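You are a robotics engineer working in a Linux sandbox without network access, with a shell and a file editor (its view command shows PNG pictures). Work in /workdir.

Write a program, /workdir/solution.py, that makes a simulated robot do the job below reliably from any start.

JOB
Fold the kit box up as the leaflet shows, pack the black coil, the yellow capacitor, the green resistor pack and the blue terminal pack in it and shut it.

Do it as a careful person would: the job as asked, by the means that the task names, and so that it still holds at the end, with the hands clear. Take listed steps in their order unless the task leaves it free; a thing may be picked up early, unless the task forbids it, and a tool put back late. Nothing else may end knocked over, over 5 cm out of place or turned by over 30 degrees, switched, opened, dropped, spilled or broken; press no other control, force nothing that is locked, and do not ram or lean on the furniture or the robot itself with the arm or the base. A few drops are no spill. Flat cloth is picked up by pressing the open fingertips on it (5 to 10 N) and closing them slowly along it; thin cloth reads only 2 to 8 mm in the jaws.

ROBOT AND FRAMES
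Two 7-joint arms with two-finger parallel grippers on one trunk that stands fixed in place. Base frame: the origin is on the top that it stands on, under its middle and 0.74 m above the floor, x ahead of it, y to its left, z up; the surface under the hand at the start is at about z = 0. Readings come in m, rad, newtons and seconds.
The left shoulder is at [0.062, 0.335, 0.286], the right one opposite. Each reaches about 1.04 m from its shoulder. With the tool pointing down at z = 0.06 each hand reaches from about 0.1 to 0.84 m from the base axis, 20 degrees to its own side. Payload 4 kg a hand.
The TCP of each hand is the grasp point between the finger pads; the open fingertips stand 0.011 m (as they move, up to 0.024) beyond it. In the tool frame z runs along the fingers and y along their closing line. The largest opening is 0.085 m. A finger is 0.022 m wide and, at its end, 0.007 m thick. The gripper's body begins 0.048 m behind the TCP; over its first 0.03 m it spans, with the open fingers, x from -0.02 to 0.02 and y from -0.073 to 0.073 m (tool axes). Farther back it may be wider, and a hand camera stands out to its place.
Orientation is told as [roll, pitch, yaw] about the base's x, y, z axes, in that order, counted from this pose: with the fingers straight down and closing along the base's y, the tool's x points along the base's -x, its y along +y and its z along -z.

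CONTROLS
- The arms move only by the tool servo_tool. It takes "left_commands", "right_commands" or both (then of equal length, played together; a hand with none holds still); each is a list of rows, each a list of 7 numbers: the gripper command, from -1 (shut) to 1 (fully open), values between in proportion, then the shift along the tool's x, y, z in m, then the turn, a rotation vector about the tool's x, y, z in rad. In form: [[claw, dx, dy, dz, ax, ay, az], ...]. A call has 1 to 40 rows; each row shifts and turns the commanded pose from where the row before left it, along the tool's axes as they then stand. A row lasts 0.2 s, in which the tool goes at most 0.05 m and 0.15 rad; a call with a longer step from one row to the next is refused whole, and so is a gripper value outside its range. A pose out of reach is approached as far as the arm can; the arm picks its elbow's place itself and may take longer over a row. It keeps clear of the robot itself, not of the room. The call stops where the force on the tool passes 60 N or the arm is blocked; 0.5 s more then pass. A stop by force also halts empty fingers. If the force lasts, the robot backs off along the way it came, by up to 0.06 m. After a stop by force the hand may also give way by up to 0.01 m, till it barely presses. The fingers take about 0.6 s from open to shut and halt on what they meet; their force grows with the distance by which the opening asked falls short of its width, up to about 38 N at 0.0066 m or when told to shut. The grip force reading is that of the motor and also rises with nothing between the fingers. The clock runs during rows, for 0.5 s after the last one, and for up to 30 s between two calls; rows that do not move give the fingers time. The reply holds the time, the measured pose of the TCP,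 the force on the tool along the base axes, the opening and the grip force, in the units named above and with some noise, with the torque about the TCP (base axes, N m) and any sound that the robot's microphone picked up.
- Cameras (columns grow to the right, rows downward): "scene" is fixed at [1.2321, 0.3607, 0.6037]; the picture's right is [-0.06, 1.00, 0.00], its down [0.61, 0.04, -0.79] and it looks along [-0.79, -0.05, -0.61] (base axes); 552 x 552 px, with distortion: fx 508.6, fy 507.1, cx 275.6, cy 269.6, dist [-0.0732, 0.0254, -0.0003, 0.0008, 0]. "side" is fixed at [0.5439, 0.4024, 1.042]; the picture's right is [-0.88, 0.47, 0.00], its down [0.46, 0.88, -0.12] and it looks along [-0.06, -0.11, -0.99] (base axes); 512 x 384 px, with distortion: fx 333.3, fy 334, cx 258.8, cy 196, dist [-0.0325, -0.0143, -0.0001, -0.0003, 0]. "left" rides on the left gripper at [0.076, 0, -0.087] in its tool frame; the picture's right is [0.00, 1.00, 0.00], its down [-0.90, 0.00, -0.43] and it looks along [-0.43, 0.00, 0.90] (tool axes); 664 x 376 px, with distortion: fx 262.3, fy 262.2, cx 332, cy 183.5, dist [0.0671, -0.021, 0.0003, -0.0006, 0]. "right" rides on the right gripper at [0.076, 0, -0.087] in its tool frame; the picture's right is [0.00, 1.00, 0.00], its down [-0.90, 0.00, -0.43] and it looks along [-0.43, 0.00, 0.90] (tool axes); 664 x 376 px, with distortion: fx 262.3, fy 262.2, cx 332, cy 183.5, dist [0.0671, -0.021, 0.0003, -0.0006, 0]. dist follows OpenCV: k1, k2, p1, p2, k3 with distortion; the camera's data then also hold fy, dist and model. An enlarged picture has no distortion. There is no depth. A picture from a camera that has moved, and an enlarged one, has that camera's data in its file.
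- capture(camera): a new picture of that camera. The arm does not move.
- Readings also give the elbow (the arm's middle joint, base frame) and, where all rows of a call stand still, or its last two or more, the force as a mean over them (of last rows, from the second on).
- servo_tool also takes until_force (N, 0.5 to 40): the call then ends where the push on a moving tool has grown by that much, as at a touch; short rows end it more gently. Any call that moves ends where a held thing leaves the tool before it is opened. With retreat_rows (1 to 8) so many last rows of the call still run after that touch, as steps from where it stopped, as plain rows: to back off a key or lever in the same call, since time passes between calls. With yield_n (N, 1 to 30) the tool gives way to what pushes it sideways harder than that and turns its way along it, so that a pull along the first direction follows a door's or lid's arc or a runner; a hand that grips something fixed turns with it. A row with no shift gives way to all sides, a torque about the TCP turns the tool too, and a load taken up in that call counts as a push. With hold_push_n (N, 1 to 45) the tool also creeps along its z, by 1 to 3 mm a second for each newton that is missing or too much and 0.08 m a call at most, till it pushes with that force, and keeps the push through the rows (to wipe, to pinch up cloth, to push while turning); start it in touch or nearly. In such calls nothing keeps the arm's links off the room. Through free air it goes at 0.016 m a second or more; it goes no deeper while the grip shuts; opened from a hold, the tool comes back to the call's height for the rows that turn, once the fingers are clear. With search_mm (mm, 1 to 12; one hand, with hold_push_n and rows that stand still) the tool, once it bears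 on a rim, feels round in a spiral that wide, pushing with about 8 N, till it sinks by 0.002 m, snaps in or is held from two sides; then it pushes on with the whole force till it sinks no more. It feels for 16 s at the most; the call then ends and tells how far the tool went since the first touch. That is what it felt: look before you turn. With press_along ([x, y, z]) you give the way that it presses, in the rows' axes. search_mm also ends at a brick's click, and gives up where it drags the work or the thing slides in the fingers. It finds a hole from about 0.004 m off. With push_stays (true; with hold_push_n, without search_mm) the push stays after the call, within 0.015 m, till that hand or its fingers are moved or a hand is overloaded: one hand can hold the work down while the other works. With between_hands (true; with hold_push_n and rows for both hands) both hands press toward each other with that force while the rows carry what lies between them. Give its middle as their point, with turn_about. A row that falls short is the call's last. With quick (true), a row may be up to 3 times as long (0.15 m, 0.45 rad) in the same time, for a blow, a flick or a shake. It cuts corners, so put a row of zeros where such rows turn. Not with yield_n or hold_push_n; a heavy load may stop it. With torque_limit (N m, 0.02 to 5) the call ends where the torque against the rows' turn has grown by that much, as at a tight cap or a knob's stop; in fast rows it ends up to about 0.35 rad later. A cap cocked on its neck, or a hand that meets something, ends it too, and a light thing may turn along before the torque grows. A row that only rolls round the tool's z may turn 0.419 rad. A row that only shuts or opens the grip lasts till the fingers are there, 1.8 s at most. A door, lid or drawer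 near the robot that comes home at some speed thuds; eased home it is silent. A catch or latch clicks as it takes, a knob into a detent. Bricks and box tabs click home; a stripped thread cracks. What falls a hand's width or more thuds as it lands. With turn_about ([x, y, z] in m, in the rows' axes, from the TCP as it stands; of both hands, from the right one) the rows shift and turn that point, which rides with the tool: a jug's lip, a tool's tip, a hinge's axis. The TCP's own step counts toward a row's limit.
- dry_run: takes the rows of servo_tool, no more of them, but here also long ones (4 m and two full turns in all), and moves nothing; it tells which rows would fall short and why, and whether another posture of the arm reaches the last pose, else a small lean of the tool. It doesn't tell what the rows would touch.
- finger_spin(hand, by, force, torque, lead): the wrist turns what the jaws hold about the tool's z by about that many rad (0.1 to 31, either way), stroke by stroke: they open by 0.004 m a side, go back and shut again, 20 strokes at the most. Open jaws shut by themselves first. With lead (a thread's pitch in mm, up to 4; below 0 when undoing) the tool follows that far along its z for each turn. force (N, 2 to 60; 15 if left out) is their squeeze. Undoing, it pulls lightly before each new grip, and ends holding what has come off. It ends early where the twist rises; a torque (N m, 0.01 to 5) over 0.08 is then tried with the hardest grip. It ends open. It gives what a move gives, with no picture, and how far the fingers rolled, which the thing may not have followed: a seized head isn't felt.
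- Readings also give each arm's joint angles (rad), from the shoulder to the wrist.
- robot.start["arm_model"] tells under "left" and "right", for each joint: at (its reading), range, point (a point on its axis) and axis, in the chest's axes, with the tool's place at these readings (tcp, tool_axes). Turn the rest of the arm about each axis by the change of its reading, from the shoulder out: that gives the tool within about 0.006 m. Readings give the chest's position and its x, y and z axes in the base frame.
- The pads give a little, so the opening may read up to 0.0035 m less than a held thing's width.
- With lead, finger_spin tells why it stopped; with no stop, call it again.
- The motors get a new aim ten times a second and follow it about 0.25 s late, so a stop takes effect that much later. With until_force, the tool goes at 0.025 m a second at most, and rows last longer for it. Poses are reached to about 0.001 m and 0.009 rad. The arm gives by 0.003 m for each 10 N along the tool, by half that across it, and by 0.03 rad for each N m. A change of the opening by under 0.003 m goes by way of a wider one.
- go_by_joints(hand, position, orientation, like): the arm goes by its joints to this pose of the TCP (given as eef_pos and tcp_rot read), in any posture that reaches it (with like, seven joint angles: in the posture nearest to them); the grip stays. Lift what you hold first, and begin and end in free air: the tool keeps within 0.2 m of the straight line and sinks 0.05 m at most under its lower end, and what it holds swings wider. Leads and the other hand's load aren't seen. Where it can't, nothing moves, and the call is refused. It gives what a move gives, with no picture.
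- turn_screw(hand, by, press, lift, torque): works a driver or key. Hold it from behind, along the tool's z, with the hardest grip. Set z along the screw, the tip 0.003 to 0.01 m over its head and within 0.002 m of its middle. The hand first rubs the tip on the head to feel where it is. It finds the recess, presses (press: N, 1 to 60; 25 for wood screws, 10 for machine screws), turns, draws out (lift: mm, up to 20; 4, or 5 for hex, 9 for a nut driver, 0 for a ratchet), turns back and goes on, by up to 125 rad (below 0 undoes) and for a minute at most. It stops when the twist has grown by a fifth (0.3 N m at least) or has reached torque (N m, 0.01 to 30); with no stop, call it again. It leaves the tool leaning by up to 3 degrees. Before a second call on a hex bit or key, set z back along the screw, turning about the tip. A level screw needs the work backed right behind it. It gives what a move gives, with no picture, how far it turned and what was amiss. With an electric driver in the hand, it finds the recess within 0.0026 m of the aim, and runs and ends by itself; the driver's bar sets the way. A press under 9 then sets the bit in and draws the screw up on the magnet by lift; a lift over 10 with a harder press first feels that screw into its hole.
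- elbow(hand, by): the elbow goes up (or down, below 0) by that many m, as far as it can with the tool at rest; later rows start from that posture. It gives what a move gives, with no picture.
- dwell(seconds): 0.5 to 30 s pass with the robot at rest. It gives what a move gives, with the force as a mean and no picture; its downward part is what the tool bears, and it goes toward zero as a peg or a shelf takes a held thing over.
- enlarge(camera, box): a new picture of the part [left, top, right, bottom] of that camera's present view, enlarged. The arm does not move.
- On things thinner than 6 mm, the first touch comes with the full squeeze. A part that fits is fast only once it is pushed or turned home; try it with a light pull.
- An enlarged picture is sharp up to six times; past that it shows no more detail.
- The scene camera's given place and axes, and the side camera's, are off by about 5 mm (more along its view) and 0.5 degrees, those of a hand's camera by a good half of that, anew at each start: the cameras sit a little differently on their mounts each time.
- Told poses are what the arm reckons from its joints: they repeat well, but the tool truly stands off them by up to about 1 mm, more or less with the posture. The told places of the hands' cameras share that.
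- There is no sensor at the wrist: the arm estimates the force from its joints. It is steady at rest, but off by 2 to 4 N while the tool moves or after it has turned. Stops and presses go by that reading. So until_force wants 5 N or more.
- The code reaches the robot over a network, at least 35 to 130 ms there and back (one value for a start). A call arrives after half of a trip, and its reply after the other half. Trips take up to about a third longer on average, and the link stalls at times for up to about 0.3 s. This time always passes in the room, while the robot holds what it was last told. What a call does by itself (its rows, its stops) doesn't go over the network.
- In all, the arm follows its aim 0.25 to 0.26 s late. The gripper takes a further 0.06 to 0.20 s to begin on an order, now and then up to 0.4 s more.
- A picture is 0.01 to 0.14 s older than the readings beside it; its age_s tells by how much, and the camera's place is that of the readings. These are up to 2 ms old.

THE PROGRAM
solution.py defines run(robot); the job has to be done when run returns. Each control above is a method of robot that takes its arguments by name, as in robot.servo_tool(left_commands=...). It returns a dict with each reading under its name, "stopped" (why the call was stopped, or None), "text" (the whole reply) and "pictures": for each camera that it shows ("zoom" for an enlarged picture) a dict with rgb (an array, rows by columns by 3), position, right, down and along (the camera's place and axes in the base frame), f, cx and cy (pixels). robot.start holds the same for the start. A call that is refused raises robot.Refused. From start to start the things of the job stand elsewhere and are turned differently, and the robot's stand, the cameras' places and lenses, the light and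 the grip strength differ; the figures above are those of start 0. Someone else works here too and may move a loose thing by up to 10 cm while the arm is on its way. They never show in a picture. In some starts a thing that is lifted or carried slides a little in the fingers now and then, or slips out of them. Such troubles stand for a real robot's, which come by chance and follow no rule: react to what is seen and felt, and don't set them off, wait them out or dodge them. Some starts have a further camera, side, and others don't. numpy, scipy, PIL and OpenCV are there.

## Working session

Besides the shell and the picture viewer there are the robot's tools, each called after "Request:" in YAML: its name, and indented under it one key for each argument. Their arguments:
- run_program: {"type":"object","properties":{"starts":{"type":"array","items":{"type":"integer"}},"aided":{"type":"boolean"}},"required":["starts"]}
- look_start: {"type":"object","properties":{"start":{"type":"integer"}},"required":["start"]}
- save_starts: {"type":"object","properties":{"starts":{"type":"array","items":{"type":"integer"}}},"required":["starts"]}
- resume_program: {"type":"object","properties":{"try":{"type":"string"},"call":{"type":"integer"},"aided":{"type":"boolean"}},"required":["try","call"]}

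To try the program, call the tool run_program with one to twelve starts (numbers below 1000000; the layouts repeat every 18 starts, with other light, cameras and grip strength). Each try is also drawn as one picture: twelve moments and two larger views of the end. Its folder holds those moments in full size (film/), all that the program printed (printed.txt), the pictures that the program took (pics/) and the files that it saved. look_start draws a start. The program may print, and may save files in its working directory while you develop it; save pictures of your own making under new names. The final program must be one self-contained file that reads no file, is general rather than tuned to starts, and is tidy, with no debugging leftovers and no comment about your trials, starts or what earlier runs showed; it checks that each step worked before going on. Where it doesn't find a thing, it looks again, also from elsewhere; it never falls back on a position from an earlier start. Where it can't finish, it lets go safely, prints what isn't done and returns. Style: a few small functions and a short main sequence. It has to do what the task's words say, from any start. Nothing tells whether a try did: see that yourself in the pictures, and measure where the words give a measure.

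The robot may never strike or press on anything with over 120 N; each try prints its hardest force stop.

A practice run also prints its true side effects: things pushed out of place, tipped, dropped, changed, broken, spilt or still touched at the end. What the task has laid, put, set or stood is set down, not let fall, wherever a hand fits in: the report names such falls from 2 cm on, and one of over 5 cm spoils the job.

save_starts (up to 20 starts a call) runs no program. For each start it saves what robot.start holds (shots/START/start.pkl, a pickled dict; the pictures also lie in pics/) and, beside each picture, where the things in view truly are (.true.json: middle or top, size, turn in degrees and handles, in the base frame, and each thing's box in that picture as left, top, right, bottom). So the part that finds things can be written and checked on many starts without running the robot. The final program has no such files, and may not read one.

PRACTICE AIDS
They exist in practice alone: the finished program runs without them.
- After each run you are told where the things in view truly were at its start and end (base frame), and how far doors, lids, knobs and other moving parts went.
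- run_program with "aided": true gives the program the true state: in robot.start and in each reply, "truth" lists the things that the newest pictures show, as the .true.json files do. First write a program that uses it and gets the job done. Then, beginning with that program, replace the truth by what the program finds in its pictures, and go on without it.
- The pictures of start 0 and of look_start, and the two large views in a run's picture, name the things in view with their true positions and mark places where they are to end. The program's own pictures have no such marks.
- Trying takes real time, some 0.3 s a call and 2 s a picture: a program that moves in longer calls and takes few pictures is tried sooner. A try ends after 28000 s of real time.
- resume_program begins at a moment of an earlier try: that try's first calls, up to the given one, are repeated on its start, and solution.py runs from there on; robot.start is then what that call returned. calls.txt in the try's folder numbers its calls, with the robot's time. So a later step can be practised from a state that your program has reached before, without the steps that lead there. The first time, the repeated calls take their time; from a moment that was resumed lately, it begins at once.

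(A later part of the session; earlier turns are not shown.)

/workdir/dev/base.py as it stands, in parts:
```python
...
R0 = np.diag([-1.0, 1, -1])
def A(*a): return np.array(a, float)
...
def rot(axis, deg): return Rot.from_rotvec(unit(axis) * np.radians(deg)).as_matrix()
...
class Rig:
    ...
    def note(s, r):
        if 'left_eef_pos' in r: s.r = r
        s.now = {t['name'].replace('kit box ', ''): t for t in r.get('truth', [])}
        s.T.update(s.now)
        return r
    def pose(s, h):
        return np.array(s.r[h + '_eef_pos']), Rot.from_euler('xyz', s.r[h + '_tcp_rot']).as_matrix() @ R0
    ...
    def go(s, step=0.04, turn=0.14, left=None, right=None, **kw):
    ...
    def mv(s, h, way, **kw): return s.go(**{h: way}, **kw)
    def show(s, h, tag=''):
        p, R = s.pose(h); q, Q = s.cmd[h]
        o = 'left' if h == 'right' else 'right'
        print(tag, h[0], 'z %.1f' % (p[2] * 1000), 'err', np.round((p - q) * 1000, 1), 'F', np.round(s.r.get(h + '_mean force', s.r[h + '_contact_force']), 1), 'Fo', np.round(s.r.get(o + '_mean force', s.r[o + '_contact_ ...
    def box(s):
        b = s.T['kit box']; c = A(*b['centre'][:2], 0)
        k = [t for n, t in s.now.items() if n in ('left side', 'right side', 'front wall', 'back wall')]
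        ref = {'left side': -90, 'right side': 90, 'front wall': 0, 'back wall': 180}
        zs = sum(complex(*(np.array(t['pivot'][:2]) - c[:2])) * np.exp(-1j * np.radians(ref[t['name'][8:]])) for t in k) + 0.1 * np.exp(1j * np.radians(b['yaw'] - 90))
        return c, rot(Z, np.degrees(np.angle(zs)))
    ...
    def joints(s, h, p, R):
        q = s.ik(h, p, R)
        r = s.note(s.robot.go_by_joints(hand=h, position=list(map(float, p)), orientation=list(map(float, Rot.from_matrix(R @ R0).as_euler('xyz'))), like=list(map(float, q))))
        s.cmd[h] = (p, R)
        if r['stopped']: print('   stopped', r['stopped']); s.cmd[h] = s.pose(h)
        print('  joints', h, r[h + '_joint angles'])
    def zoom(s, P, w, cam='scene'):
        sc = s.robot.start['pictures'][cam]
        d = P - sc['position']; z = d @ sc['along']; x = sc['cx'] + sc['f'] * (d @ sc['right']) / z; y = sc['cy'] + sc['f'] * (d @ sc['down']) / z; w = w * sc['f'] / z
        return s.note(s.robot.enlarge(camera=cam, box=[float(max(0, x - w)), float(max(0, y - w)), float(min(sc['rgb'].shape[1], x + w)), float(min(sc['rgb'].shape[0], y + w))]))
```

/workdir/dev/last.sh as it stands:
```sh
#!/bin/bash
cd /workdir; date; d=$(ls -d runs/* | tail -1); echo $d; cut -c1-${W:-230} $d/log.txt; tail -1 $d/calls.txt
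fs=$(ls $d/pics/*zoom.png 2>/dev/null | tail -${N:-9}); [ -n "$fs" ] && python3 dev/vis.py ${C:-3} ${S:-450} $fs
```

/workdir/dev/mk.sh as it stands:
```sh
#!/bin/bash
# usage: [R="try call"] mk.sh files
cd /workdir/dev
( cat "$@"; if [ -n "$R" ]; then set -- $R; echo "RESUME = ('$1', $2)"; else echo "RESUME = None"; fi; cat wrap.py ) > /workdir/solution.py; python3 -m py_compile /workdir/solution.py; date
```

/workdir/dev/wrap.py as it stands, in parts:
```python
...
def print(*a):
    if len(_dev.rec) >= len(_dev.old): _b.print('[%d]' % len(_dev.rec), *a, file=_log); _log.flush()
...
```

```bash
cd /workdir/dev; cat >> base.py <<'E'
def tip(op): return float(np.interp(op, [0, 0.02, 0.04, 0.06, 0.085], [0.0242, 0.0240, 0.0224, 0.0190, 0.0112]))
E
cat > e3.py <<'E'
def run(robot):
    g = Rig(robot); c, B = g.box()
    W = lambda u, v, z: c + B @ A(u, v, z)
    Rl = B @ rot(Z, -90) @ R0
    Rr = B @ rot(X, 15) @ rot(Z, 90) @ R0
    g.joints('left', W(0, 0.13, 0.2), Rl)
    g.joints('right', W(0, -0.06, 0.25), Rr)
    L = lambda v, z: (W(0, v, z) - Rl @ A(-0.011, 0, 0.0243), Rl, 0)
    t = W(0, -0.03, 0.003) - Rr @ A(0.008, 0, 0.024)
    g.go(left=[L(0.146, 0.01)], right=[(t + Z * 0.01, Rr, 0)])
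    g.mv('right', [(t - Z * 0.01, Rr)], step=0.002, until_force=10); g.show('right', 'touch')
    g.mv('right', [g.cmd['right']] * 3, hold_push_n=25, push_stays=True, press_along=list(Rr.T @ -Z))
    op = 0.03
    Rl = B @ rot(X, -8) @ rot(Z, 180) @ R0; print(Rl[:, 1], Rl[:, 2])
    L = lambda v, z, u=0: (W(u, v, z) - Rl @ A(0, -op / 2, tip(op)), Rl, op)
    g.mv('left', [L(0.146, 0.012)] * 2)
    g.mv('left', [L(0.146, -0.01)], step=0.002, until_force=10); g.show('left', 'touch')
    z0 = (g.cmd['left'][0] + Rl @ A(0, -op / 2, tip(op)))[2]; print('z0', z0)
    g.mv('left', [L(0.146, z0 + 0.0003)] * 2)
    for v in (0.138, 0.135, 0.133):
        g.mv('left', [L(v, z0 + 0.0003)] * 3); g.show('left', v)
    g.zoom(W(0, 0.13, 0.02), 0.05)
    arc = lambda r, a: L(0.087 + r * np.cos(np.radians(a)), z0 + r * np.sin(np.radians(a)))
    for a in (5, 10, 15, 20, 30, 45, 60):
        g.mv('left', [arc(0.046, a)] * 3, step=0.004); g.show('left', a)
    g.zoom(W(0, 0.1, 0.03), 0.1)
    g.mv('left', [arc(0.07, 60), L(0.15, 0.065)] + [L(0.15, 0.065)] * 2); g.show('left', 'rel')
    g.note(robot.dwell(seconds=5)); g.show('left', 'wait')
    g.zoom(W(0, 0.1, 0.03), 0.15)
    op = 0
    Rl = B @ rot(X, -8) @ rot(Z, -90) @ R0
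    L = lambda v, z, u=0: (W(u, v, z) - Rl @ A(-0.010, 0, 0.023), Rl, op)
    g.mv('left', [L(0.15, 0.065), L(0.15, 0.065), L(0.15, 0.007), L(0.13, 0.007)])
    a0 = 10
    for a in (75, 90, 105, 120):
        g.mv('left', [arc(0.04, b) for b in np.arange(a0, a + 1, 5)] + [arc(0.04, a)] * 2); g.show('left', a)
        g.mv('left', [arc(0.04, a - 30), arc(0.04, a - 60)] + [arc(0.04, a - 60)] * 2, step=0.01); g.show('left', 'rel'); a0 = a - 60
    g.note(robot.dwell(seconds=10)); g.show('left', 'wait')
    g.zoom(W(0, 0.1, 0.03), 0.15)
E
R="007_start13 5" ./mk.sh base.py e3.py
```

```text
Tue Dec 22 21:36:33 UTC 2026
```

Request:
resume_program:
  try: "007_start13"
  call: 5
  aided: true

```text
start 13: the program ran to its end; ended at 100 s after 29 calls; force stops 0; side effects: kit is still touched; kit right side is still touched; picture: runs/008_start13/film.png
truly, at the start (base frame, m): kit box middle [0.428, 0.177, 0.002], turned 86.0 degrees; black coil middle [0.666, 0.323, 0.011], turned -84.0 degrees; kit box inside top [0.426, 0.177, 0.003], turned 86.0 degrees; yellow capacitor middle [0.771, 0.206, 0.011], turned -178.0 degrees; green resistor pack middle [0.731, 0.107, 0.009], turned -41.0 degrees; blue terminal pack middle [0.886, 0.166, 0.011], turned 166.0 degrees; leaflet middle [0.405, -0.159, 0.133], turned 173.0 degrees; kit box right side middle [0.437, 0.289, 0.002], turned to 0.0 degrees (shut 90.0, open 0.0); kit box left side middle [0.419, 0.065, 0.002], turned to 0.0 degrees (shut 90.0, open 0.0); kit box right back ear middle [0.32, 0.298, 0.002], turned to 0.0 degrees (shut 90.0, open 0.0); kit box left back ear middle [0.303, 0.074, 0.002], turned to 0.0 degrees (shut 90.0, open 0.0); kit box right front ear middle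 [0.554, 0.28, 0.002], turned to -0.0 degrees (shut 90.0, open 0.0); kit box left front ear middle [0.536, 0.056, 0.002], turned to -0.0 degrees (shut 90.0, open 0.0); kit box back wall middle [0.311, 0.186, 0.002], turned to -0.0 degrees (shut 90.0, open 0.0); kit box left lid wing middle [0.188, 0.093, 0.002], turned to 0.0 degrees (shut 90.0, open 0.0); kit box right lid wing middle [0.204, 0.297, 0.002], turned to 0.0 degrees (shut 90.0, open 0.0)
truly, at the end (base frame, m): kit box middle [0.429, 0.179, 0.002], turned 86.0 degrees; black coil middle [0.666, 0.323, 0.011], turned -84.0 degrees; kit box inside top [0.428, 0.179, 0.003], turned 86.0 degrees; yellow capacitor middle [0.771, 0.206, 0.011], turned -178.0 degrees; green resistor pack middle [0.731, 0.107, 0.009], turned -41.0 degrees; blue terminal pack middle [0.886, 0.166, 0.011], turned 166.0 degrees; kit box right side middle [0.437, 0.273, 0.026], turned to 70.5 degrees (shut 90.0, open 0.0); kit box left side middle [0.421, 0.067, 0.002], turned to 0.1 degrees (shut 90.0, open 0.0); kit box right back ear middle [0.32, 0.282, 0.026], turned to 0.0 degrees (shut 90.0, open 0.0); kit box front wall middle [0.546, 0.169, 0.002], turned to 0.0 degrees (shut 90.0, open 0.0); kit box back wall middle [0.312, 0.188, 0.002], turned to 0.1 degrees (shut 90.0, open 0.0); kit box right front ear middle [0.554, 0.264, 0.026], turned to -0.0 degrees (shut 90.0, open 0.0); kit box left back ear middle [0.304, 0.076, 0.002], turned to 0.1 degrees (shut 90.0, open 0.0); kit box left front ear middle [0.538, 0.058, 0.002], turned to 0.0 degrees (shut 90.0, open 0.0); kit box wall top middle [0.575, 0.167, 0.002], turned to -0.0 degrees (shut 90.0, open 0.0); kit box inner wall middle [0.603, 0.165, 0.002], turned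 to -0.0 degrees (shut 90.0, open 0.0)
truly, parts that move: kit box right side turns from 90 (shut) to 0 (open) degrees: 0 at the start, 0 to 124.4 on the way, 70.5 at the end; kit box left side turns from 90 (shut) to 0 (open) degrees: 0 at the start, 0 to 0.1 on the way, 0.1 at the end; kit box right back ear turns from 90 (shut) to 0 (open) degrees: 0 at the start, 0 to 0 on the way, 0 at the end; kit box left back ear turns from 90 (shut) to 0 (open) degrees: 0 at the start, 0 to 0.1 on the way, 0.1 at the end; kit box right front ear turns from 90 (shut) to 0 (open) degrees: -0 at the start, -0 to -0 on the way, -0 at the end; kit box left front ear turns from 90 (shut) to 0 (open) degrees: -0 at the start, -0 to -0 on the way, 0 at the end; kit box back wall turns from 90 (shut) to 0 (open) degrees: -0 at the start, -0 to 0.1 on the way, 0.1 at the end; kit box left lid wing turns from 90 (shut) to 0 (open) degrees: 0 at the start, 0 to 0 on the way, 0 at the end
```

```bash
C=4 S=400 /workdir/dev/last.sh
```

```text
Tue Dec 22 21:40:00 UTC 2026
runs/008_start13
[5] [-0.0761 -0.9873  0.1392] [-0.0107 -0.1388 -0.9903]
[7]    stopped: stopped in row 10 (left hand): the force on the tool changed by as much as was asked; the 
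[7] touch l z 26.0 err [0. 0. 0.] F [-0.3  0.1  0.9] Fo [-4. -7. 25.] op 29.9 | 428,178,2 y86 t0 
[7] z0 0.000938184290794581
[9] 0.138 l z 26.3 err [-0. -0.  0.] F [1.4 2.1 0.6] Fo [-4. -7. 25.] op 30.2 | 428,178,2 y86 t0 
[10] 0.135 l z 26.6 err [0.1 2.2 0.3] F [-0.2  8.9 -0.4] Fo [-4. -7. 25.] op 31.3 | 428,178,2 y86 t0 
[11] 0.133 l z 26.3 err [0.3 3.8 0. ] F [-0.5 11.1 -1. ] Fo [-4. -7. 24.] op 31.7 | 428,178,2 y86 t0 
[13] 5 l z 29.4 err [ 0.4  4.  -0.6] F [ 0.9 10.4 -2.2] Fo [-4. -7. 24.] op 31.7 | 428,178,2 y86 t0 RS=4
[14] 10 l z 32.7 err [ 0.2  4.  -1.3] F [ 0.1 11.  -3.1] Fo [-4. -7. 24.] op 31.7 | 428,178,2 y86 t0 RS=8
[15] 15 l z 36.4 err [ 0.6  4.  -1.5] F [ 2.7 12.3 -1.3] Fo [-4. -7. 24.] op 31.7 | 428,178,2 y86 t0 RS=12
[16] 20 l z 40.6 err [ 0.3  4.2 -1.1] F [-0.3 10.5 -1.7] Fo [-4. -7. 24.] op 31.7 | 428,178,2 y86 t0 RS=16
[17] 30 l z 48.5 err [ 0.4  4.2 -0.5] F [ 1.6 11.  -1.9] Fo [-4. -7. 24.] op 31.7 | 428,178,2 y86 t0 RS=26
[18] 45 l z 59.2 err [0.7 4.3 0.7] F [-0.6 10.7  1.8] Fo [-4. -7. 24.] op 31.7 | 428,178,2 y86 t0 RS=40
[19] 60 l z 68.5 err [0.4 3.4 2.7] F [-0.5 10.2  6.1] Fo [-4. -7. 24.] op 31.7 | 428,178,2 y86 t0 RS=56
[21] rel l z 89.6 err [ 0.4 -1.2 -0.5] F [-0.5  0.   1.5] Fo [-4. -7. 24.] op 29.9 | 428,178,2 y86 t0 RS=25
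[22] wait l z 89.7 err [ 0.4 -1.2 -0.4] F [-0.5 -0.7  1.6] Fo [-4. -7. 24.] op 29.9 | 429,178,2 y86 t0 RS=25
[25] 75 l z 59.7 err [-0.3  0.9 -1.3] F [-1.1  3.9 -2.2] Fo [-3. -6. 24.] op 0.0 | 429,178,2 y86 t0 RS=79
[26] rel l z 32.2 err [-0.4 -1.1 -0.5] F [0.  1.8 2.5] Fo [-3. -6. 23.] op 0.0 | 429,178,2 y86 t0 RS=42
[27] 90 l z 61.8 err [ 0.1  0.3 -0.5] F [-0.   4.5 -2.2] Fo [-4. -6. 25.] op 0.0 | 429,178,2 y86 t0 RS=95
[28] rel l z 42.5 err [ 0.  -0.7  0.2] F [-0.3  1.1  2.4] Fo [-4. -6. 25.] op 0.0 | 429,178,2 y86 t0 RS=50
[29] 105 l z 61.5 err [-0.3  0.9  0.5] F [-1.7  6.   0.2] Fo [-4. -6. 25.] op 0.0 | 429,178,2 y86 t0 RS=109
[30] rel l z 51.0 err [ 0.  -1.2  0.4] F [-1.4  1.3  0. ] Fo [-4. -6. 25.] op 0.0 | 429,178,2 y86 t0 RS=60
[31] 120 l z 58.3 err [0.  0.4 1.3] F [-0.9  5.2  0.4] Fo [-3. -6. 25.] op 0.0 | 429,178,2 y86 t0 RS=124
[32] rel l z 57.6 err [ 0.6 -0.8  0.6] F [-0.5  1.7  2.2] Fo [-3. -6. 24.] op 0.0 | 429,178,2 y86 t0 RS=70
[33] wait l z 57.7 err [ 0.6 -0.8  0.7] F [-0.2  1.9  2.4] Fo [-3. -6. 24.] op 0.0 | 429,179,2 y86 t0 RS=70
34 100.4 s enlarge
```

View /workdir/tmp/a.png

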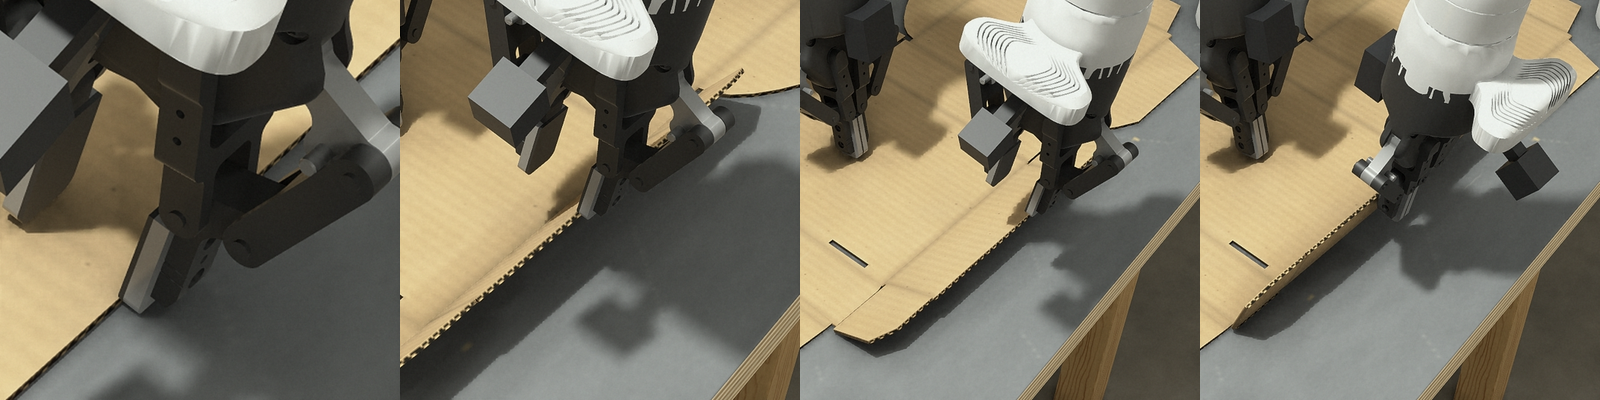

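```bash
cd /workdir/dev; cat >> e3.py <<'E'
    a0 = 70
    for a in (140, 155):
        g.mv('left', [arc(0.04, b) for b in np.arange(a0, a + 1, 10)] + [arc(0.04, a)] * 2); g.show('left', a)
        g.mv('left', [arc(0.04, a - 30), arc(0.04, a - 60), arc(0.045, 50)], step=0.02); g.show('left', 'rel')
    g.zoom(W(0, 0.1, 0.03), 0.15)
    # ear: the closed fingertips sweep round the ear's hinge
    def E(a, r=0.035, z=0.022):
        Rl = B @ rot(Z, -90 - min(a, 120) * 0.5) @ R0; a = np.radians(a)
        return (W(0.088 + r * np.cos(a) + 0.013 * np.sin(a), 0.087 - r * np.sin(a) + 0.013 * np.cos(a), z + 0.0242), Rl, 0)
    g.mv('left', [E(-30)])
    a0 = 0
    for a in (90, 125, 145):
        g.mv('left', [E(b) for b in np.arange(a0, a + 1, 15)] + [E(a)] * 2); g.show('left', a)
        if a == 125: g.zoom(W(0.08, 0.07, 0.03), 0.1)
        g.mv('left', [E(b) for b in np.arange(a, a - 91, -30)]); g.show('left', 'rel'); a0 = a - 75
    g.zoom(W(0.08, 0.07, 0.03), 0.1)
E
R="008_start13 34" ./mk.sh base.py e3.py
```

```text
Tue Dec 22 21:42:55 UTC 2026
```

Request:
resume_program:
  try: "008_start13"
  call: 34
  aided: true

```text
start 13: the program ran to its end; ended at 125 s after 14 calls; force stops 0; side effects: kit is still touched; kit right front ear is still touched; picture: runs/009_start13/film.png
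truly, at the start (base frame, m): kit box middle [0.428, 0.177, 0.002], turned 86.0 degrees; black coil middle [0.666, 0.323, 0.011], turned -84.0 degrees; kit box inside top [0.426, 0.177, 0.003], turned 86.0 degrees; yellow capacitor middle [0.771, 0.206, 0.011], turned -178.0 degrees; green resistor pack middle [0.731, 0.107, 0.009], turned -41.0 degrees; blue terminal pack middle [0.886, 0.166, 0.011], turned 166.0 degrees; leaflet middle [0.405, -0.159, 0.133], turned 173.0 degrees; kit box right side middle [0.437, 0.289, 0.002], turned to 0.0 degrees (shut 90.0, open 0.0); kit box left side middle [0.419, 0.065, 0.002], turned to 0.0 degrees (shut 90.0, open 0.0); kit box right back ear middle [0.32, 0.298, 0.002], turned to 0.0 degrees (shut 90.0, open 0.0); kit box left back ear middle [0.303, 0.074, 0.002], turned to 0.0 degrees (shut 90.0, open 0.0); kit box right front ear middle [0.554, 0.28, 0.002], turned to -0.0 degrees (shut 90.0, open 0.0); kit box left front ear middle [0.536, 0.056, 0.002], turned to -0.0 degrees (shut 90.0, open 0.0); kit box back wall middle [0.311, 0.186, 0.002], turned to -0.0 degrees (shut 90.0, open 0.0); kit box left lid wing middle [0.188, 0.093, 0.002], turned to 0.0 degrees (shut 90.0, open 0.0); kit box right lid wing middle [0.204, 0.297, 0.002], turned to 0.0 degrees (shut 90.0, open 0.0)
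truly, at the end (base frame, m): kit box middle [0.43, 0.179, 0.002], turned 86.0 degrees; black coil middle [0.666, 0.323, 0.011], turned -84.0 degrees; kit box inside top [0.428, 0.179, 0.003], turned 86.0 degrees; yellow capacitor middle [0.771, 0.206, 0.011], turned -178.0 degrees; green resistor pack middle [0.731, 0.107, 0.009], turned -41.0 degrees; blue terminal pack middle [0.886, 0.166, 0.011], turned 166.0 degrees; kit box right front ear middle [0.531, 0.238, 0.034], turned to 72.8 degrees (shut 90.0, open 0.0); kit box front wall middle [0.546, 0.17, 0.002], turned to 0.0 degrees (shut 90.0, open 0.0); kit box wall top middle [0.575, 0.167, 0.002], turned to -0.0 degrees (shut 90.0, open 0.0); kit box left side middle [0.421, 0.067, 0.002], turned to 0.1 degrees (shut 90.0, open 0.0); kit box inner wall middle [0.604, 0.165, 0.002], turned to -0.0 degrees (shut 90.0, open 0.0); kit box right side middle [0.437, 0.273, 0.026], turned to 73.1 degrees (shut 90.0, open 0.0); kit box back wall middle [0.313, 0.188, 0.002], turned to 0.1 degrees (shut 90.0, open 0.0); kit box left back ear middle [0.304, 0.076, 0.002], turned to 0.1 degrees (shut 90.0, open 0.0); kit box left front ear middle [0.538, 0.058, 0.002], turned to 0.0 degrees (shut 90.0, open 0.0); kit box right back ear middle [0.322, 0.287, 0.024], turned to -12.8 degrees (shut 90.0, open 0.0)
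truly, parts that move: kit box right side turns from 90 (shut) to 0 (open) degrees: 0 at the start, 0 to 147.7 on the way, 73.1 at the end; kit box left side turns from 90 (shut) to 0 (open) degrees: 0 at the start, 0 to 0.1 on the way, 0.1 at the end; kit box right back ear turns from 90 (shut) to 0 (open) degrees: 0 at the start, -28.2 to 0 on the way, -12.8 at the end; kit box left back ear turns from 90 (shut) to 0 (open) degrees: 0 at the start, 0 to 0.1 on the way, 0.1 at the end; kit box right front ear turns from 90 (shut) to 0 (open) degrees: -0 at the start, -28.2 to 137.1 on the way, 72.8 at the end; kit box left front ear turns from 90 (shut) to 0 (open) degrees: -0 at the start, -0 to -0 on the way, 0 at the end; kit box back wall turns from 90 (shut) to 0 (open) degrees: -0 at the start, -0 to 0.1 on the way, 0.1 at the end; kit box left lid wing turns from 90 (shut) to 0 (open) degrees: 0 at the start, 0 to 0 on the way, 0 at the end
```

```bash
C=3 S=500 /workdir/dev/last.sh
```

```text
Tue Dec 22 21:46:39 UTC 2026
runs/009_start13
[35] 140 l z 51.0 err [-0.   2.8  3. ] F [-2.1 11.1  7.4] Fo [-3. -6. 24.] op 0.0 | 429,179,2 y86 t0 RBE=-10 RFE=-10 RS=140
[36] rel l z 57.2 err [-0.3 -0.9  0.4] F [-1.6  1.1  1.9] Fo [-3. -6. 24.] op 0.0 | 429,179,2 y86 t0 RS=72
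[37] 155 l z 46.6 err [0.4 4.2 7.4] F [-2.1 12.6 16.8] Fo [-2. -6. 24.] op 0.0 | 429,179,1 y86 t0 RBE=-28 RFE=-28 RS=148
[38] rel l z 57.1 err [ 0.2 -0.4  0.3] F [0.  0.8 0.7] Fo [-2. -6. 24.] op 0.0 | 429,179,2 y86 t0 RBE=-13 RFE=-13 RS=78
[41] 90 l z 47.3 err [ 0.  -1.8  1.1] F [-0.6  0.6  1.1] Fo [-2. -5. 23.] op 0.0 | 429,179,2 y86 t0 RBE=-13 RFE=96 RS=88
[42] rel l z 46.2 err [-0.3 -0.8 -0. ] F [-0.5  1.9  1.9] Fo [-2. -5. 24.] op 0.0 | 429,179,2 y86 t0 RBE=-13 RFE=49 RS=79
[43] 125 l z 47.1 err [-0.9 -1.2  0.9] F [ 0.9  0.6 -0.4] Fo [-3. -5. 25.] op 0.0 | 429,179,2 y86 t0 RBE=-13 RFE=124 RS=78
[45] rel l z 47.0 err [-0.3 -1.2  0.8] F [-1.4  1.9  0.6] Fo [-3. -5. 25.] op 0.0 | 429,179,2 y86 t0 RBE=-13 RFE=64 RS=76
[46] 145 l z 47.3 err [-0.1 -1.5  1.1] F [-0.7 -0.7 -0.5] Fo [-3. -5. 25.] op 0.0 | 430,179,2 y86 t0 RBE=-13 RFE=137 RS=74
[47] rel l z 46.8 err [-0.  -1.1  0.6] F [-1.1 -0.1  1. ] Fo [-3. -5. 25.] op 0.0 | 430,179,2 y86 t0 RBE=-13 RFE=73 RS=73
48 124.7 s enlarge
```

View /workdir/tmp/a.png

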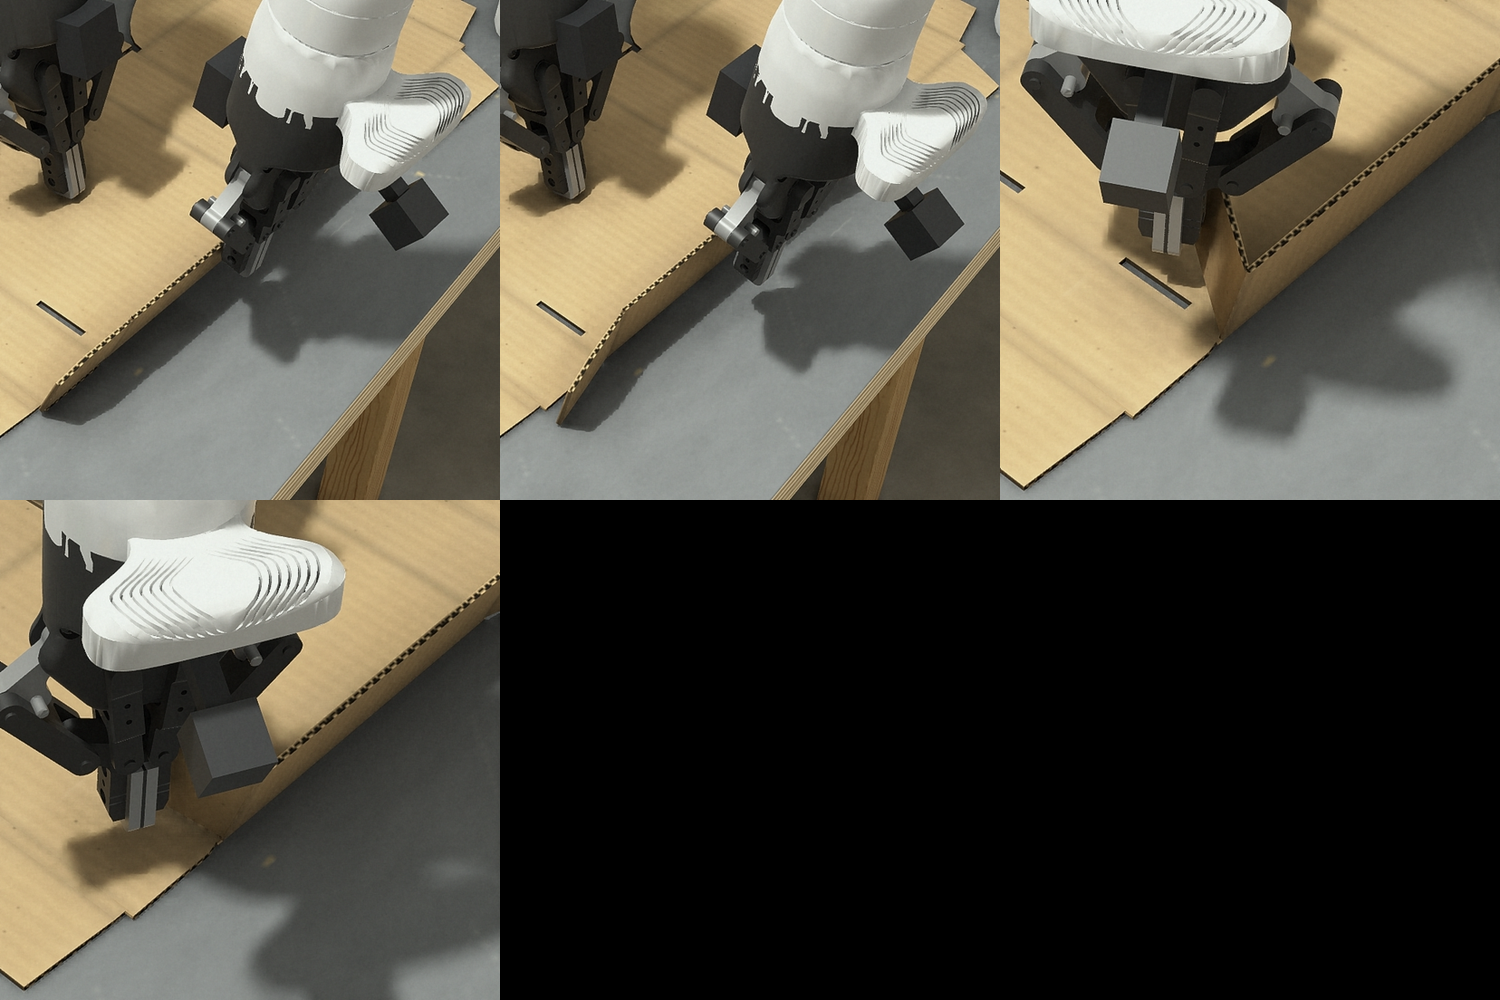

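```bash
cd /workdir/dev; sed -i '/^def tip/d' base.py; cat >> base.py <<'E'
def tip(op): return 0.0112 + np.sqrt(0.0575 ** 2 - (op / 2 - 0.0055) ** 2) - 0.044
def cs(a): return np.cos(np.radians(a)), np.sin(np.radians(a))
def ori(cam, toward=0, lean=0):
    return rot(np.cross(Z, A(*cs(toward), 0)), lean) @ rot(Z, cam + 180) @ R0
class Frame:
    def __init__(s, c, B): s.c, s.B = c, B
    def W(s, *p): return s.c + s.B @ A(*p)
    def at(s, p, R, op, finger=None, dx=0):
        y = 0 if finger is None else np.sign(R[:, 1] @ finger) * op / 2
        return s.c + s.B @ (np.array(p) - R @ A(dx, y, tip(op))), s.B @ R, op
HAND = {1: 'left', -1: 'right'}
E
cat > s25.py <<'E'
def holdpose(F, sg, z, u=0, v=0.055):
    return F.at((u, sg * v, z), ori(sg * 90, sg * 90, 13), 0.05, dx=0.008)
def press(g, F, sg, **kw):
    h = HAND[sg]; w = holdpose(F, sg, -0.006, **kw)
    g.mv(h, [holdpose(F, sg, 0.006, **kw), holdpose(F, sg, 0.002, **kw), holdpose(F, sg, -0.002, **kw), w])
    g.mv(h, [w] * 3, hold_push_n=22, push_stays=True, press_along=list(w[1].T @ -Z)); g.show(h, 'hold')
    g.cmd[h] = g.pose(h)
def side(g, F, sg):
    h = HAND[sg]; R = ori(0, sg * 90, 8)
    P = lambda v, z: F.at((0, sg * v, z), R, 0.03, sg * Y)
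    arc = lambda r, a: P(0.0864 + r * cs(a)[0], 0.0005 + r * cs(a)[1])
    g.mv(h, [P(0.144, 0.08), P(0.144, 0.01), P(0.144, 0.003), P(0.143, 0.0005), P(0.138, 0.0005), P(0.134, 0.0005), arc(0.0455, 0), arc(0.0455, 0)]); g.show(h, 'edge')
    g.mv(h, [arc(0.0455, a) for a in (4, 9, 15, 22, 30, 40, 50, 60)] + [arc(0.044, 70), arc(0.042, 80)] + [arc(0.040, a) for a in (90, 102, 114, 124, 132, 136)]); g.show(h, 'over')
    g.mv(h, [arc(0.044, 110), arc(0.05, 90), P(0.1, 0.085)]); g.show(h, 'rel')
def ears(g, F, sg):
    h = HAND[sg]; R = ori(0)
    for end in (-1, 1):
        def E(a, r=0.036, z=0.026):
            c, s = cs(a); d = 0.0015 + 0.011 * abs(s) + 0.008 * abs(c)
            return F.at((end * (0.088 + r * c + d * s), sg * (0.092 - r * s + d * c), z), R, 0)
        g.mv(h, [E(-35, z=0.085), E(-35)] + [E(a) for a in (0, 20, 40, 60, 80, 100, 115, 130, 140)]); g.show(h, 'ear')
        g.mv(h, [E(115), E(90, z=0.04), E(70, z=0.085)]); g.show(h, 'rel')
def steps23(g, F):
    g.joints('left', *holdpose(F, 1, 0.2)[:2])
    g.go(left=[holdpose(F, 1, 0.02)], right=[F.at((0, -0.16, 0.3), ori(100), 0.03), F.at((0, -0.144, 0.2), ori(0), 0.03)])
    press(g, F, 1); side(g, F, -1)
    g.go(left=[holdpose(F, 1, 0.03), F.at((0, 0.144, 0.08), ori(0, 90, 8), 0.03, Y)], right=[holdpose(F, -1, 0.08), holdpose(F, -1, 0.02)]); g.show('left'); g.show('right')
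    press(g, F, -1); side(g, F, 1); ears(g, F, 1)
    g.go(right=[holdpose(F, -1, 0.08), F.at((-0.1, -0.12, 0.085), ori(0), 0)], left=[holdpose(F, 1, 0.08, u=-0.015), holdpose(F, 1, 0.02, u=-0.015)]); g.show('left'); g.show('right')
    press(g, F, 1, u=-0.015); ears(g, F, -1)
def step4(g, F):
    h = 'right'; R = ori(-90, 0, 8)
    P = lambda u, z: F.at((u, -0.012, z), R, 0.04, X)
    g.mv(h, [P(0.2, 0.08), P(0.205, 0.01), P(0.205, 0.003), P(0.203, 0.0005), P(0.198, 0.0005), P(0.194, 0.0005), P(0.193, 0.0005)]); g.show(h, 'edge')
    g.mv(h, [P(0.146 + 0.047 * cs(a)[0], 0.0005 + 0.047 * cs(a)[1]) for a in (4, 9, 15, 22, 30, 40, 50)]); g.show(h, 'lift')
    g.mv(h, [P(0.0913 + 0.091 * cs(a)[0], 0.091 * cs(a)[1]) for a in (30, 38, 46, 54)]); g.show(h, 'arc')
    g.mv(h, [P(0.125, 0.074), P(0.105, 0.065), P(0.090, 0.06)], step=0.012); g.show(h, 'up')
    g.zoom(F.W(0.06, 0, 0.04), 0.14)
    g.mv(h, [P(0.12, 0.1), P(0.16, 0.115)]); g.show(h, 'rel')
E
cat > e4.py <<'E'
def run(robot):
    g = Rig(robot); F = Frame(*g.box())
    g.zoom(F.W(0.03, 0, 0.0), 0.14)
    steps23(g, F)
    g.zoom(F.W(0.03, 0, 0.04), 0.16)
    step4(g, F)
    h = 'right'; R = ori(-90)
    P = lambda u, z, op=0.06: F.at((u, -0.005, z), R, op, -X)
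    g.mv(h, [P(0.18, 0.115), P(0.18, 0.072)]); g.show(h, 'behind')
    g.mv(h, [P(0.14, 0.075), P(0.1, 0.085), P(0.082, 0.084)], step=0.015); g.show(h, 'a')
    for u, z, op in ((0.064, 0.072, 0.06), (0.054, 0.057, 0.06), (0.052, 0.045, 0.06), (0.053, 0.038, 0.044), (0.058, 0.028, 0.036), (0.068, 0.024, 0.025), (0.078, 0.024, 0.015), (0.088, 0.024, 0.0)):
        g.mv(h, [P(u, z, op)] * 2, step=0.008); g.show(h, (u, z))
        if z in (0.057, 0.038) or op in (0.025,): g.zoom(F.W(0.06, 0, 0.04), 0.13)
    print(g.r['text'][-300:])
    g.mv(h, [P(0.073, 0.024, 0.03)] * 2 + [P(0.073, 0.12, 0.03)]); g.show(h, 'rel')
    g.zoom(F.W(0.03, 0, 0.04), 0.16)
E
./mk.sh base.py s25.py e4.py
```

```text
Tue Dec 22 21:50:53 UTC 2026
```

Request:
run_program:
  starts: [13]
  aided: true

```text
start 13: the program ran to its end; ended at 98 s after 47 calls; force stops 0; side effects: kit is still touched; picture: runs/010_start13/film.png
truly, at the start (base frame, m): kit box middle [0.428, 0.177, 0.002], turned 86.0 degrees; black coil middle [0.666, 0.323, 0.011], turned -84.0 degrees; kit box inside top [0.426, 0.177, 0.003], turned 86.0 degrees; yellow capacitor middle [0.771, 0.206, 0.011], turned -178.0 degrees; green resistor pack middle [0.731, 0.107, 0.009], turned -41.0 degrees; blue terminal pack middle [0.886, 0.166, 0.011], turned 166.0 degrees; leaflet middle [0.405, -0.159, 0.133], turned 173.0 degrees; kit box right side middle [0.437, 0.289, 0.002], turned to 0.0 degrees (shut 90.0, open 0.0); kit box left side middle [0.419, 0.065, 0.002], turned to 0.0 degrees (shut 90.0, open 0.0); kit box right back ear middle [0.32, 0.298, 0.002], turned to 0.0 degrees (shut 90.0, open 0.0); kit box left back ear middle [0.303, 0.074, 0.002], turned to 0.0 degrees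 (shut 90.0, open 0.0); kit box right front ear middle [0.554, 0.28, 0.002], turned to -0.0 degrees (shut 90.0, open 0.0); kit box left front ear middle [0.536, 0.056, 0.002], turned to -0.0 degrees (shut 90.0, open 0.0); kit box back wall middle [0.311, 0.186, 0.002], turned to -0.0 degrees (shut 90.0, open 0.0); kit box left lid wing middle [0.188, 0.093, 0.002], turned to 0.0 degrees (shut 90.0, open 0.0); kit box right lid wing middle [0.204, 0.297, 0.002], turned to 0.0 degrees (shut 90.0, open 0.0)
truly, at the end (base frame, m): kit box middle [0.429, 0.176, 0.002], turned 85.0 degrees; black coil middle [0.666, 0.323, 0.011], turned -84.0 degrees; kit box inside top [0.427, 0.176, 0.003], turned 85.0 degrees; yellow capacitor middle [0.771, 0.206, 0.011], turned -178.0 degrees; green resistor pack middle [0.731, 0.107, 0.009], turned -41.0 degrees; blue terminal pack middle [0.886, 0.166, 0.011], turned 166.0 degrees; kit box right side middle [0.437, 0.288, 0.004], turned to 4.8 degrees (shut 90.0, open 0.0); kit box back wall middle [0.312, 0.185, 0.002], turned to 0.1 degrees (shut 90.0, open 0.0); kit box right back ear middle [0.321, 0.297, 0.004], turned to 0.0 degrees (shut 90.0, open 0.0); kit box front wall middle [0.546, 0.167, 0.002], turned to 0.1 degrees (shut 90.0, open 0.0); kit box right front ear middle [0.555, 0.278, 0.004], turned to -0.0 degrees (shut 90.0, open 0.0); kit box left side middle [0.42, 0.064, 0.002], turned to 0.9 degrees (shut 90.0, open 0.0); kit box wall top middle [0.574, 0.165, 0.002], turned to -0.0 degrees (shut 90.0, open 0.0); kit box left back ear middle [0.303, 0.074, 0.002], turned to 0.0 degrees (shut 90.0, open 0.0); kit box inner wall middle [0.603, 0.162, 0.002], turned to -0.0 degrees (shut 90.0, open 0.0); kit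 box left front ear middle [0.537, 0.055, 0.002], turned to 0.0 degrees (shut 90.0, open 0.0)
truly, parts that move: kit box right side turns from 90 (shut) to 0 (open) degrees: 0 at the start, 0 to 4.8 on the way, 4.8 at the end; kit box left side turns from 90 (shut) to 0 (open) degrees: 0 at the start, 0 to 1 on the way, 0.9 at the end; kit box right back ear turns from 90 (shut) to 0 (open) degrees: 0 at the start, 0 to 0.1 on the way, 0 at the end; kit box left back ear turns from 90 (shut) to 0 (open) degrees: 0 at the start, 0 to 0.1 on the way, 0 at the end; kit box right front ear turns from 90 (shut) to 0 (open) degrees: -0 at the start, -0 to -0 on the way, -0 at the end; kit box left front ear turns from 90 (shut) to 0 (open) degrees: -0 at the start, -0 to -0 on the way, 0 at the end; kit box back wall turns from 90 (shut) to 0 (open) degrees: -0 at the start, -0 to 0.1 on the way, 0.1 at the end; kit box left lid wing turns from 90 (shut) to 0 (open) degrees: 0 at the start, 0 to 0 on the way, 0 at the end
```

```bash
N=6 C=3 S=450 /workdir/dev/last.sh
```

```text
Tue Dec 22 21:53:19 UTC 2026
runs/010_start13
[2]   joints left [0.105, 0.271, 0.033, 1.861, -0.279, 1.031, -1.417]
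[5] hold l z 24.8 err [ 0.8 -0.3  8.3] F [ 0.2 -4.3 21.7] Fo [5. 1. 5.] op 52.9 | 428,177,2 y86 t0 
[6] edge r z 25.9 err [ 0.2 -4.2 -0.4] F [ 3.  -7.5  7.7] Fo [-0. -4. 22.] op 31.3 | 428,177,2 y86 t0 
[7] over r z 54.0 err [-0.1 -0.2 -0.1] F [6.  0.4 5.6] Fo [-0. -3. 22.] op 29.9 | 428,177,2 y86 t0 
[8] rel r z 111.0 err [-0.1  0.   0.2] F [6.3 0.5 5.4] Fo [-1. -3. 22.] op 29.9 | 428,177,2 y86 t0 
[9]    stopped: stopped in row 3 (left hand): the held thing left the tool; the commanded pose is now the 
[9]  l z 41.6 err [0. 0. 0.] F [ 3.  -3.4 -2.4] Fo [5. 0. 6.] op 30.2 | 428,177,2 y86 t0 
[9]  r z 109.7 err [0. 0. 0.] F [5.  0.5 5.5] Fo [ 3. -3. -2.] op 50.0 | 428,177,2 y86 t0 
[11] hold r z 24.9 err [1.7 0.5 8.4] F [-0.3 -2.7 21.7] Fo [ 3. -6. -1.] op 51.8 | 428,177,2 y86 t0 
[12] edge l z 26.1 err [-0.2  4.5 -0.2] F [ 2.6  5.4 -2.6] Fo [-0. -3. 22.] op 32.0 | 428,177,2 y86 t0 
[13] over l z 54.0 err [-0.3 -1.  -0.1] F [ 0.8 -4.2 -3.7] Fo [ 0. -4. 21.] op 30.2 | 428,176,2 y86 t0 LS=1 RS=5
[14] rel l z 110.8 err [-1.1 -0.6  0. ] F [ 2.8 -4.9 -4.1] Fo [ 0. -4. 21.] op 30.2 | 428,176,2 y86 t0 LS=1 RS=5
[15] ear l z 50.7 err [ 0.1 -1.   0.3] F [ 1.9 -2.6 -2.5] Fo [ 1. -4. 21.] op 0.0 | 428,176,2 y86 t0 LS=1 RS=5
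[16] rel l z 109.9 err [-0.9 -0.7  0.5] F [ 2.6 -5.9 -2.3] Fo [ 1. -4. 22.] op 0.0 | 428,176,2 y86 t0 LS=1 RS=5
[17] ear l z 50.3 err [-1.1 -0.9 -0.1] F [ 3.2 -5.6 -1.2] Fo [ 1. -4. 22.] op 0.0 | 428,176,2 y86 t0 LS=1 RS=5
[18] rel l z 109.7 err [-0.2 -1.2  0.3] F [ 2.8 -4.4 -2.7] Fo [ 1. -4. 22.] op 0.0 | 428,177,2 y86 t0 LS=1 RS=5
[19]  l z 42.4 err [-0.7 -0.1 -0.1] F [ 3.5 -4.2 -1.1] Fo [6. 1. 3.] op 50.4 | 428,176,2 y86 t0 LS=1 RS=5
[19]  r z 98.3 err [ -2.3  -0.  -11.1] F [6.2 1.1 3.3] Fo [ 4. -4. -1.] op 0.0 | 428,176,2 y86 t0 LS=1 RS=5
[21] hold l z 24.8 err [ 0.5 -0.4  8.3] F [ 0.1 -3.1 22.6] Fo [6. 1. 3.] op 52.6 | 428,176,2 y86 t0 LS=1 RS=5
[22] ear r z 39.4 err [ -1.6  -0.1 -11. ] F [5.2 1.5 4.9] Fo [-1. -2. 22.] op 0.0 | 428,176,2 y86 t0 LS=1 RS=5
[23] rel r z 98.6 err [ -1.6   0.  -10.8] F [5.9 1.  5.7] Fo [-2. -2. 22.] op 0.0 | 428,176,2 y86 t0 LS=1 RS=5
[24] ear r z 40.3 err [ -1.6  -0.7 -10.1] F [5.8 2.  5. ] Fo [-2. -3. 21.] op 0.0 | 428,176,2 y85 t0 LS=1 RS=5
[25] rel r z 99.2 err [ -1.6  -1.3 -10.2] F [6.9 1.6 4.4] Fo [-1. -1. 22.] op 0.0 | 428,176,2 y85 t0 LS=1 RS=5
[27] edge r z 96.6 err [-18.2 -16.2  70.7] F [4.9 0.8 4.8] Fo [-2. -1. 22.] op 40.0 | 428,176,2 y85 t0 LS=1 RS=5
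[28] lift r z 131.6 err [-18.  -25.   69.7] F [4.7 0.5 4.8] Fo [-1. -1. 22.] op 40.0 | 428,176,2 y85 t0 LS=1 RS=5
[29] arc r z 166.9 err [-17.7 -40.   67.9] F [ 4.4 -1.2  4.7] Fo [-1. -1. 23.] op 40.0 | 428,176,2 y85 t0 LS=1 RS=5
[30] up r z 150.9 err [-13.2 -63.4  65.5] F [6.8 0.3 4.7] Fo [ 1. -0. 22.] op 40.0 | 428,176,2 y85 t0 LS=1 RS=5
[32] rel r z 209.0 err [-19.5 -35.3  68.6] F [5.  0.7 4.8] Fo [-1. -1. 22.] op 40.0 | 428,176,2 y85 t0 LS=1 RS=5
[33] behind r z 207.1 err [-57.3 -22.  115.9] F [ 4.2 -0.6  4.6] Fo [-1. -1. 22.] op 60.1 | 428,176,2 y85 t0 LS=1 RS=5
[34] a r z 220.1 err [-50.9 -65.3 116.9] F [ 6.3 -0.4  4.4] Fo [-1. -1. 21.] op 60.1 | 428,176,2 y85 t0 LS=1 RS=5
[35] (0.064, 0.072) r z 208.4 err [-49.3 -73.7 117.2] F [5.7 0.4 3. ] Fo [-1. -1. 20.] op 60.1 | 429,176,2 y85 t0 LS=1 RS=5
[36] (0.054, 0.057) r z 193.8 err [-49.4 -77.4 117.6] F [ 4.5 -0.4  4.5] Fo [-0. -3. 22.] op 60.1 | 429,176,2 y85 t0 LS=1 RS=5
[38] (0.052, 0.045) r z 181.8 err [-49.1 -78.4 117.6] F [ 5.1 -0.2  4.3] Fo [ 0. -4. 23.] op 60.1 | 429,176,2 y85 t0 LS=1 RS=5
[39] (0.053, 0.038) r z 177.6 err [-48.5 -81.2 117.3] F [4.6 0.6 4.6] Fo [-0. -3. 23.] op 43.9 | 429,176,2 y85 t0 LS=1 RS=5
[41] (0.058, 0.028) r z 168.4 err [-48.7 -80.7 117.1] F [4.2 0.8 4.9] Fo [-0. -4. 23.] op 36.0 | 429,176,2 y85 t0 LS=1 RS=5
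[42] (0.068, 0.024) r z 165.6 err [-49.  -78.  117.3] F [3.7 1.  4.4] Fo [-0. -4. 23.] op 24.8 | 429,176,2 y85 t0 LS=1 RS=5
[44] (0.078, 0.024) r z 166.5 err [-48.5 -76.4 117.8] F [4.3 0.5 3.8] Fo [ 0. -3. 24.] op 14.8 | 429,176,2 y85 t0 LS=1 RS=5
[45] (0.088, 0.024) r z 165.8 err [-49.7 -75.2 117.4] F [ 5.  -0.2  3.6] Fo [ 2. -3. 22.] op 0.0 | 429,176,2 y85 t0 LS=1 RS=5
[45] : 25.0
right_joint angles: [1.127, 0.838, 0.721, 1.196, -0.56, 1.306, -1.625]
right_elbow: [0.201, -0.0481, 0.5639]
right joints allow a turn about the tool's z of: [1.571, -5.585]
chest position: [-0.0001, 0.0001, 0.2857]
chest axes: [[1.0, 0.0, 0.0003], [0.0, 1.0, 0.0002], [-0.0003, -0.0002, 1.0]]
[46] rel r z 260.5 err [-47.3 -76.1 116.6] F [5.6 0.5 5.3] Fo [ 1. -4. 22.] op 29.9 | 429,176,2 y85 t0 LS=1 RS=5
47 97.7 s enlarge
```

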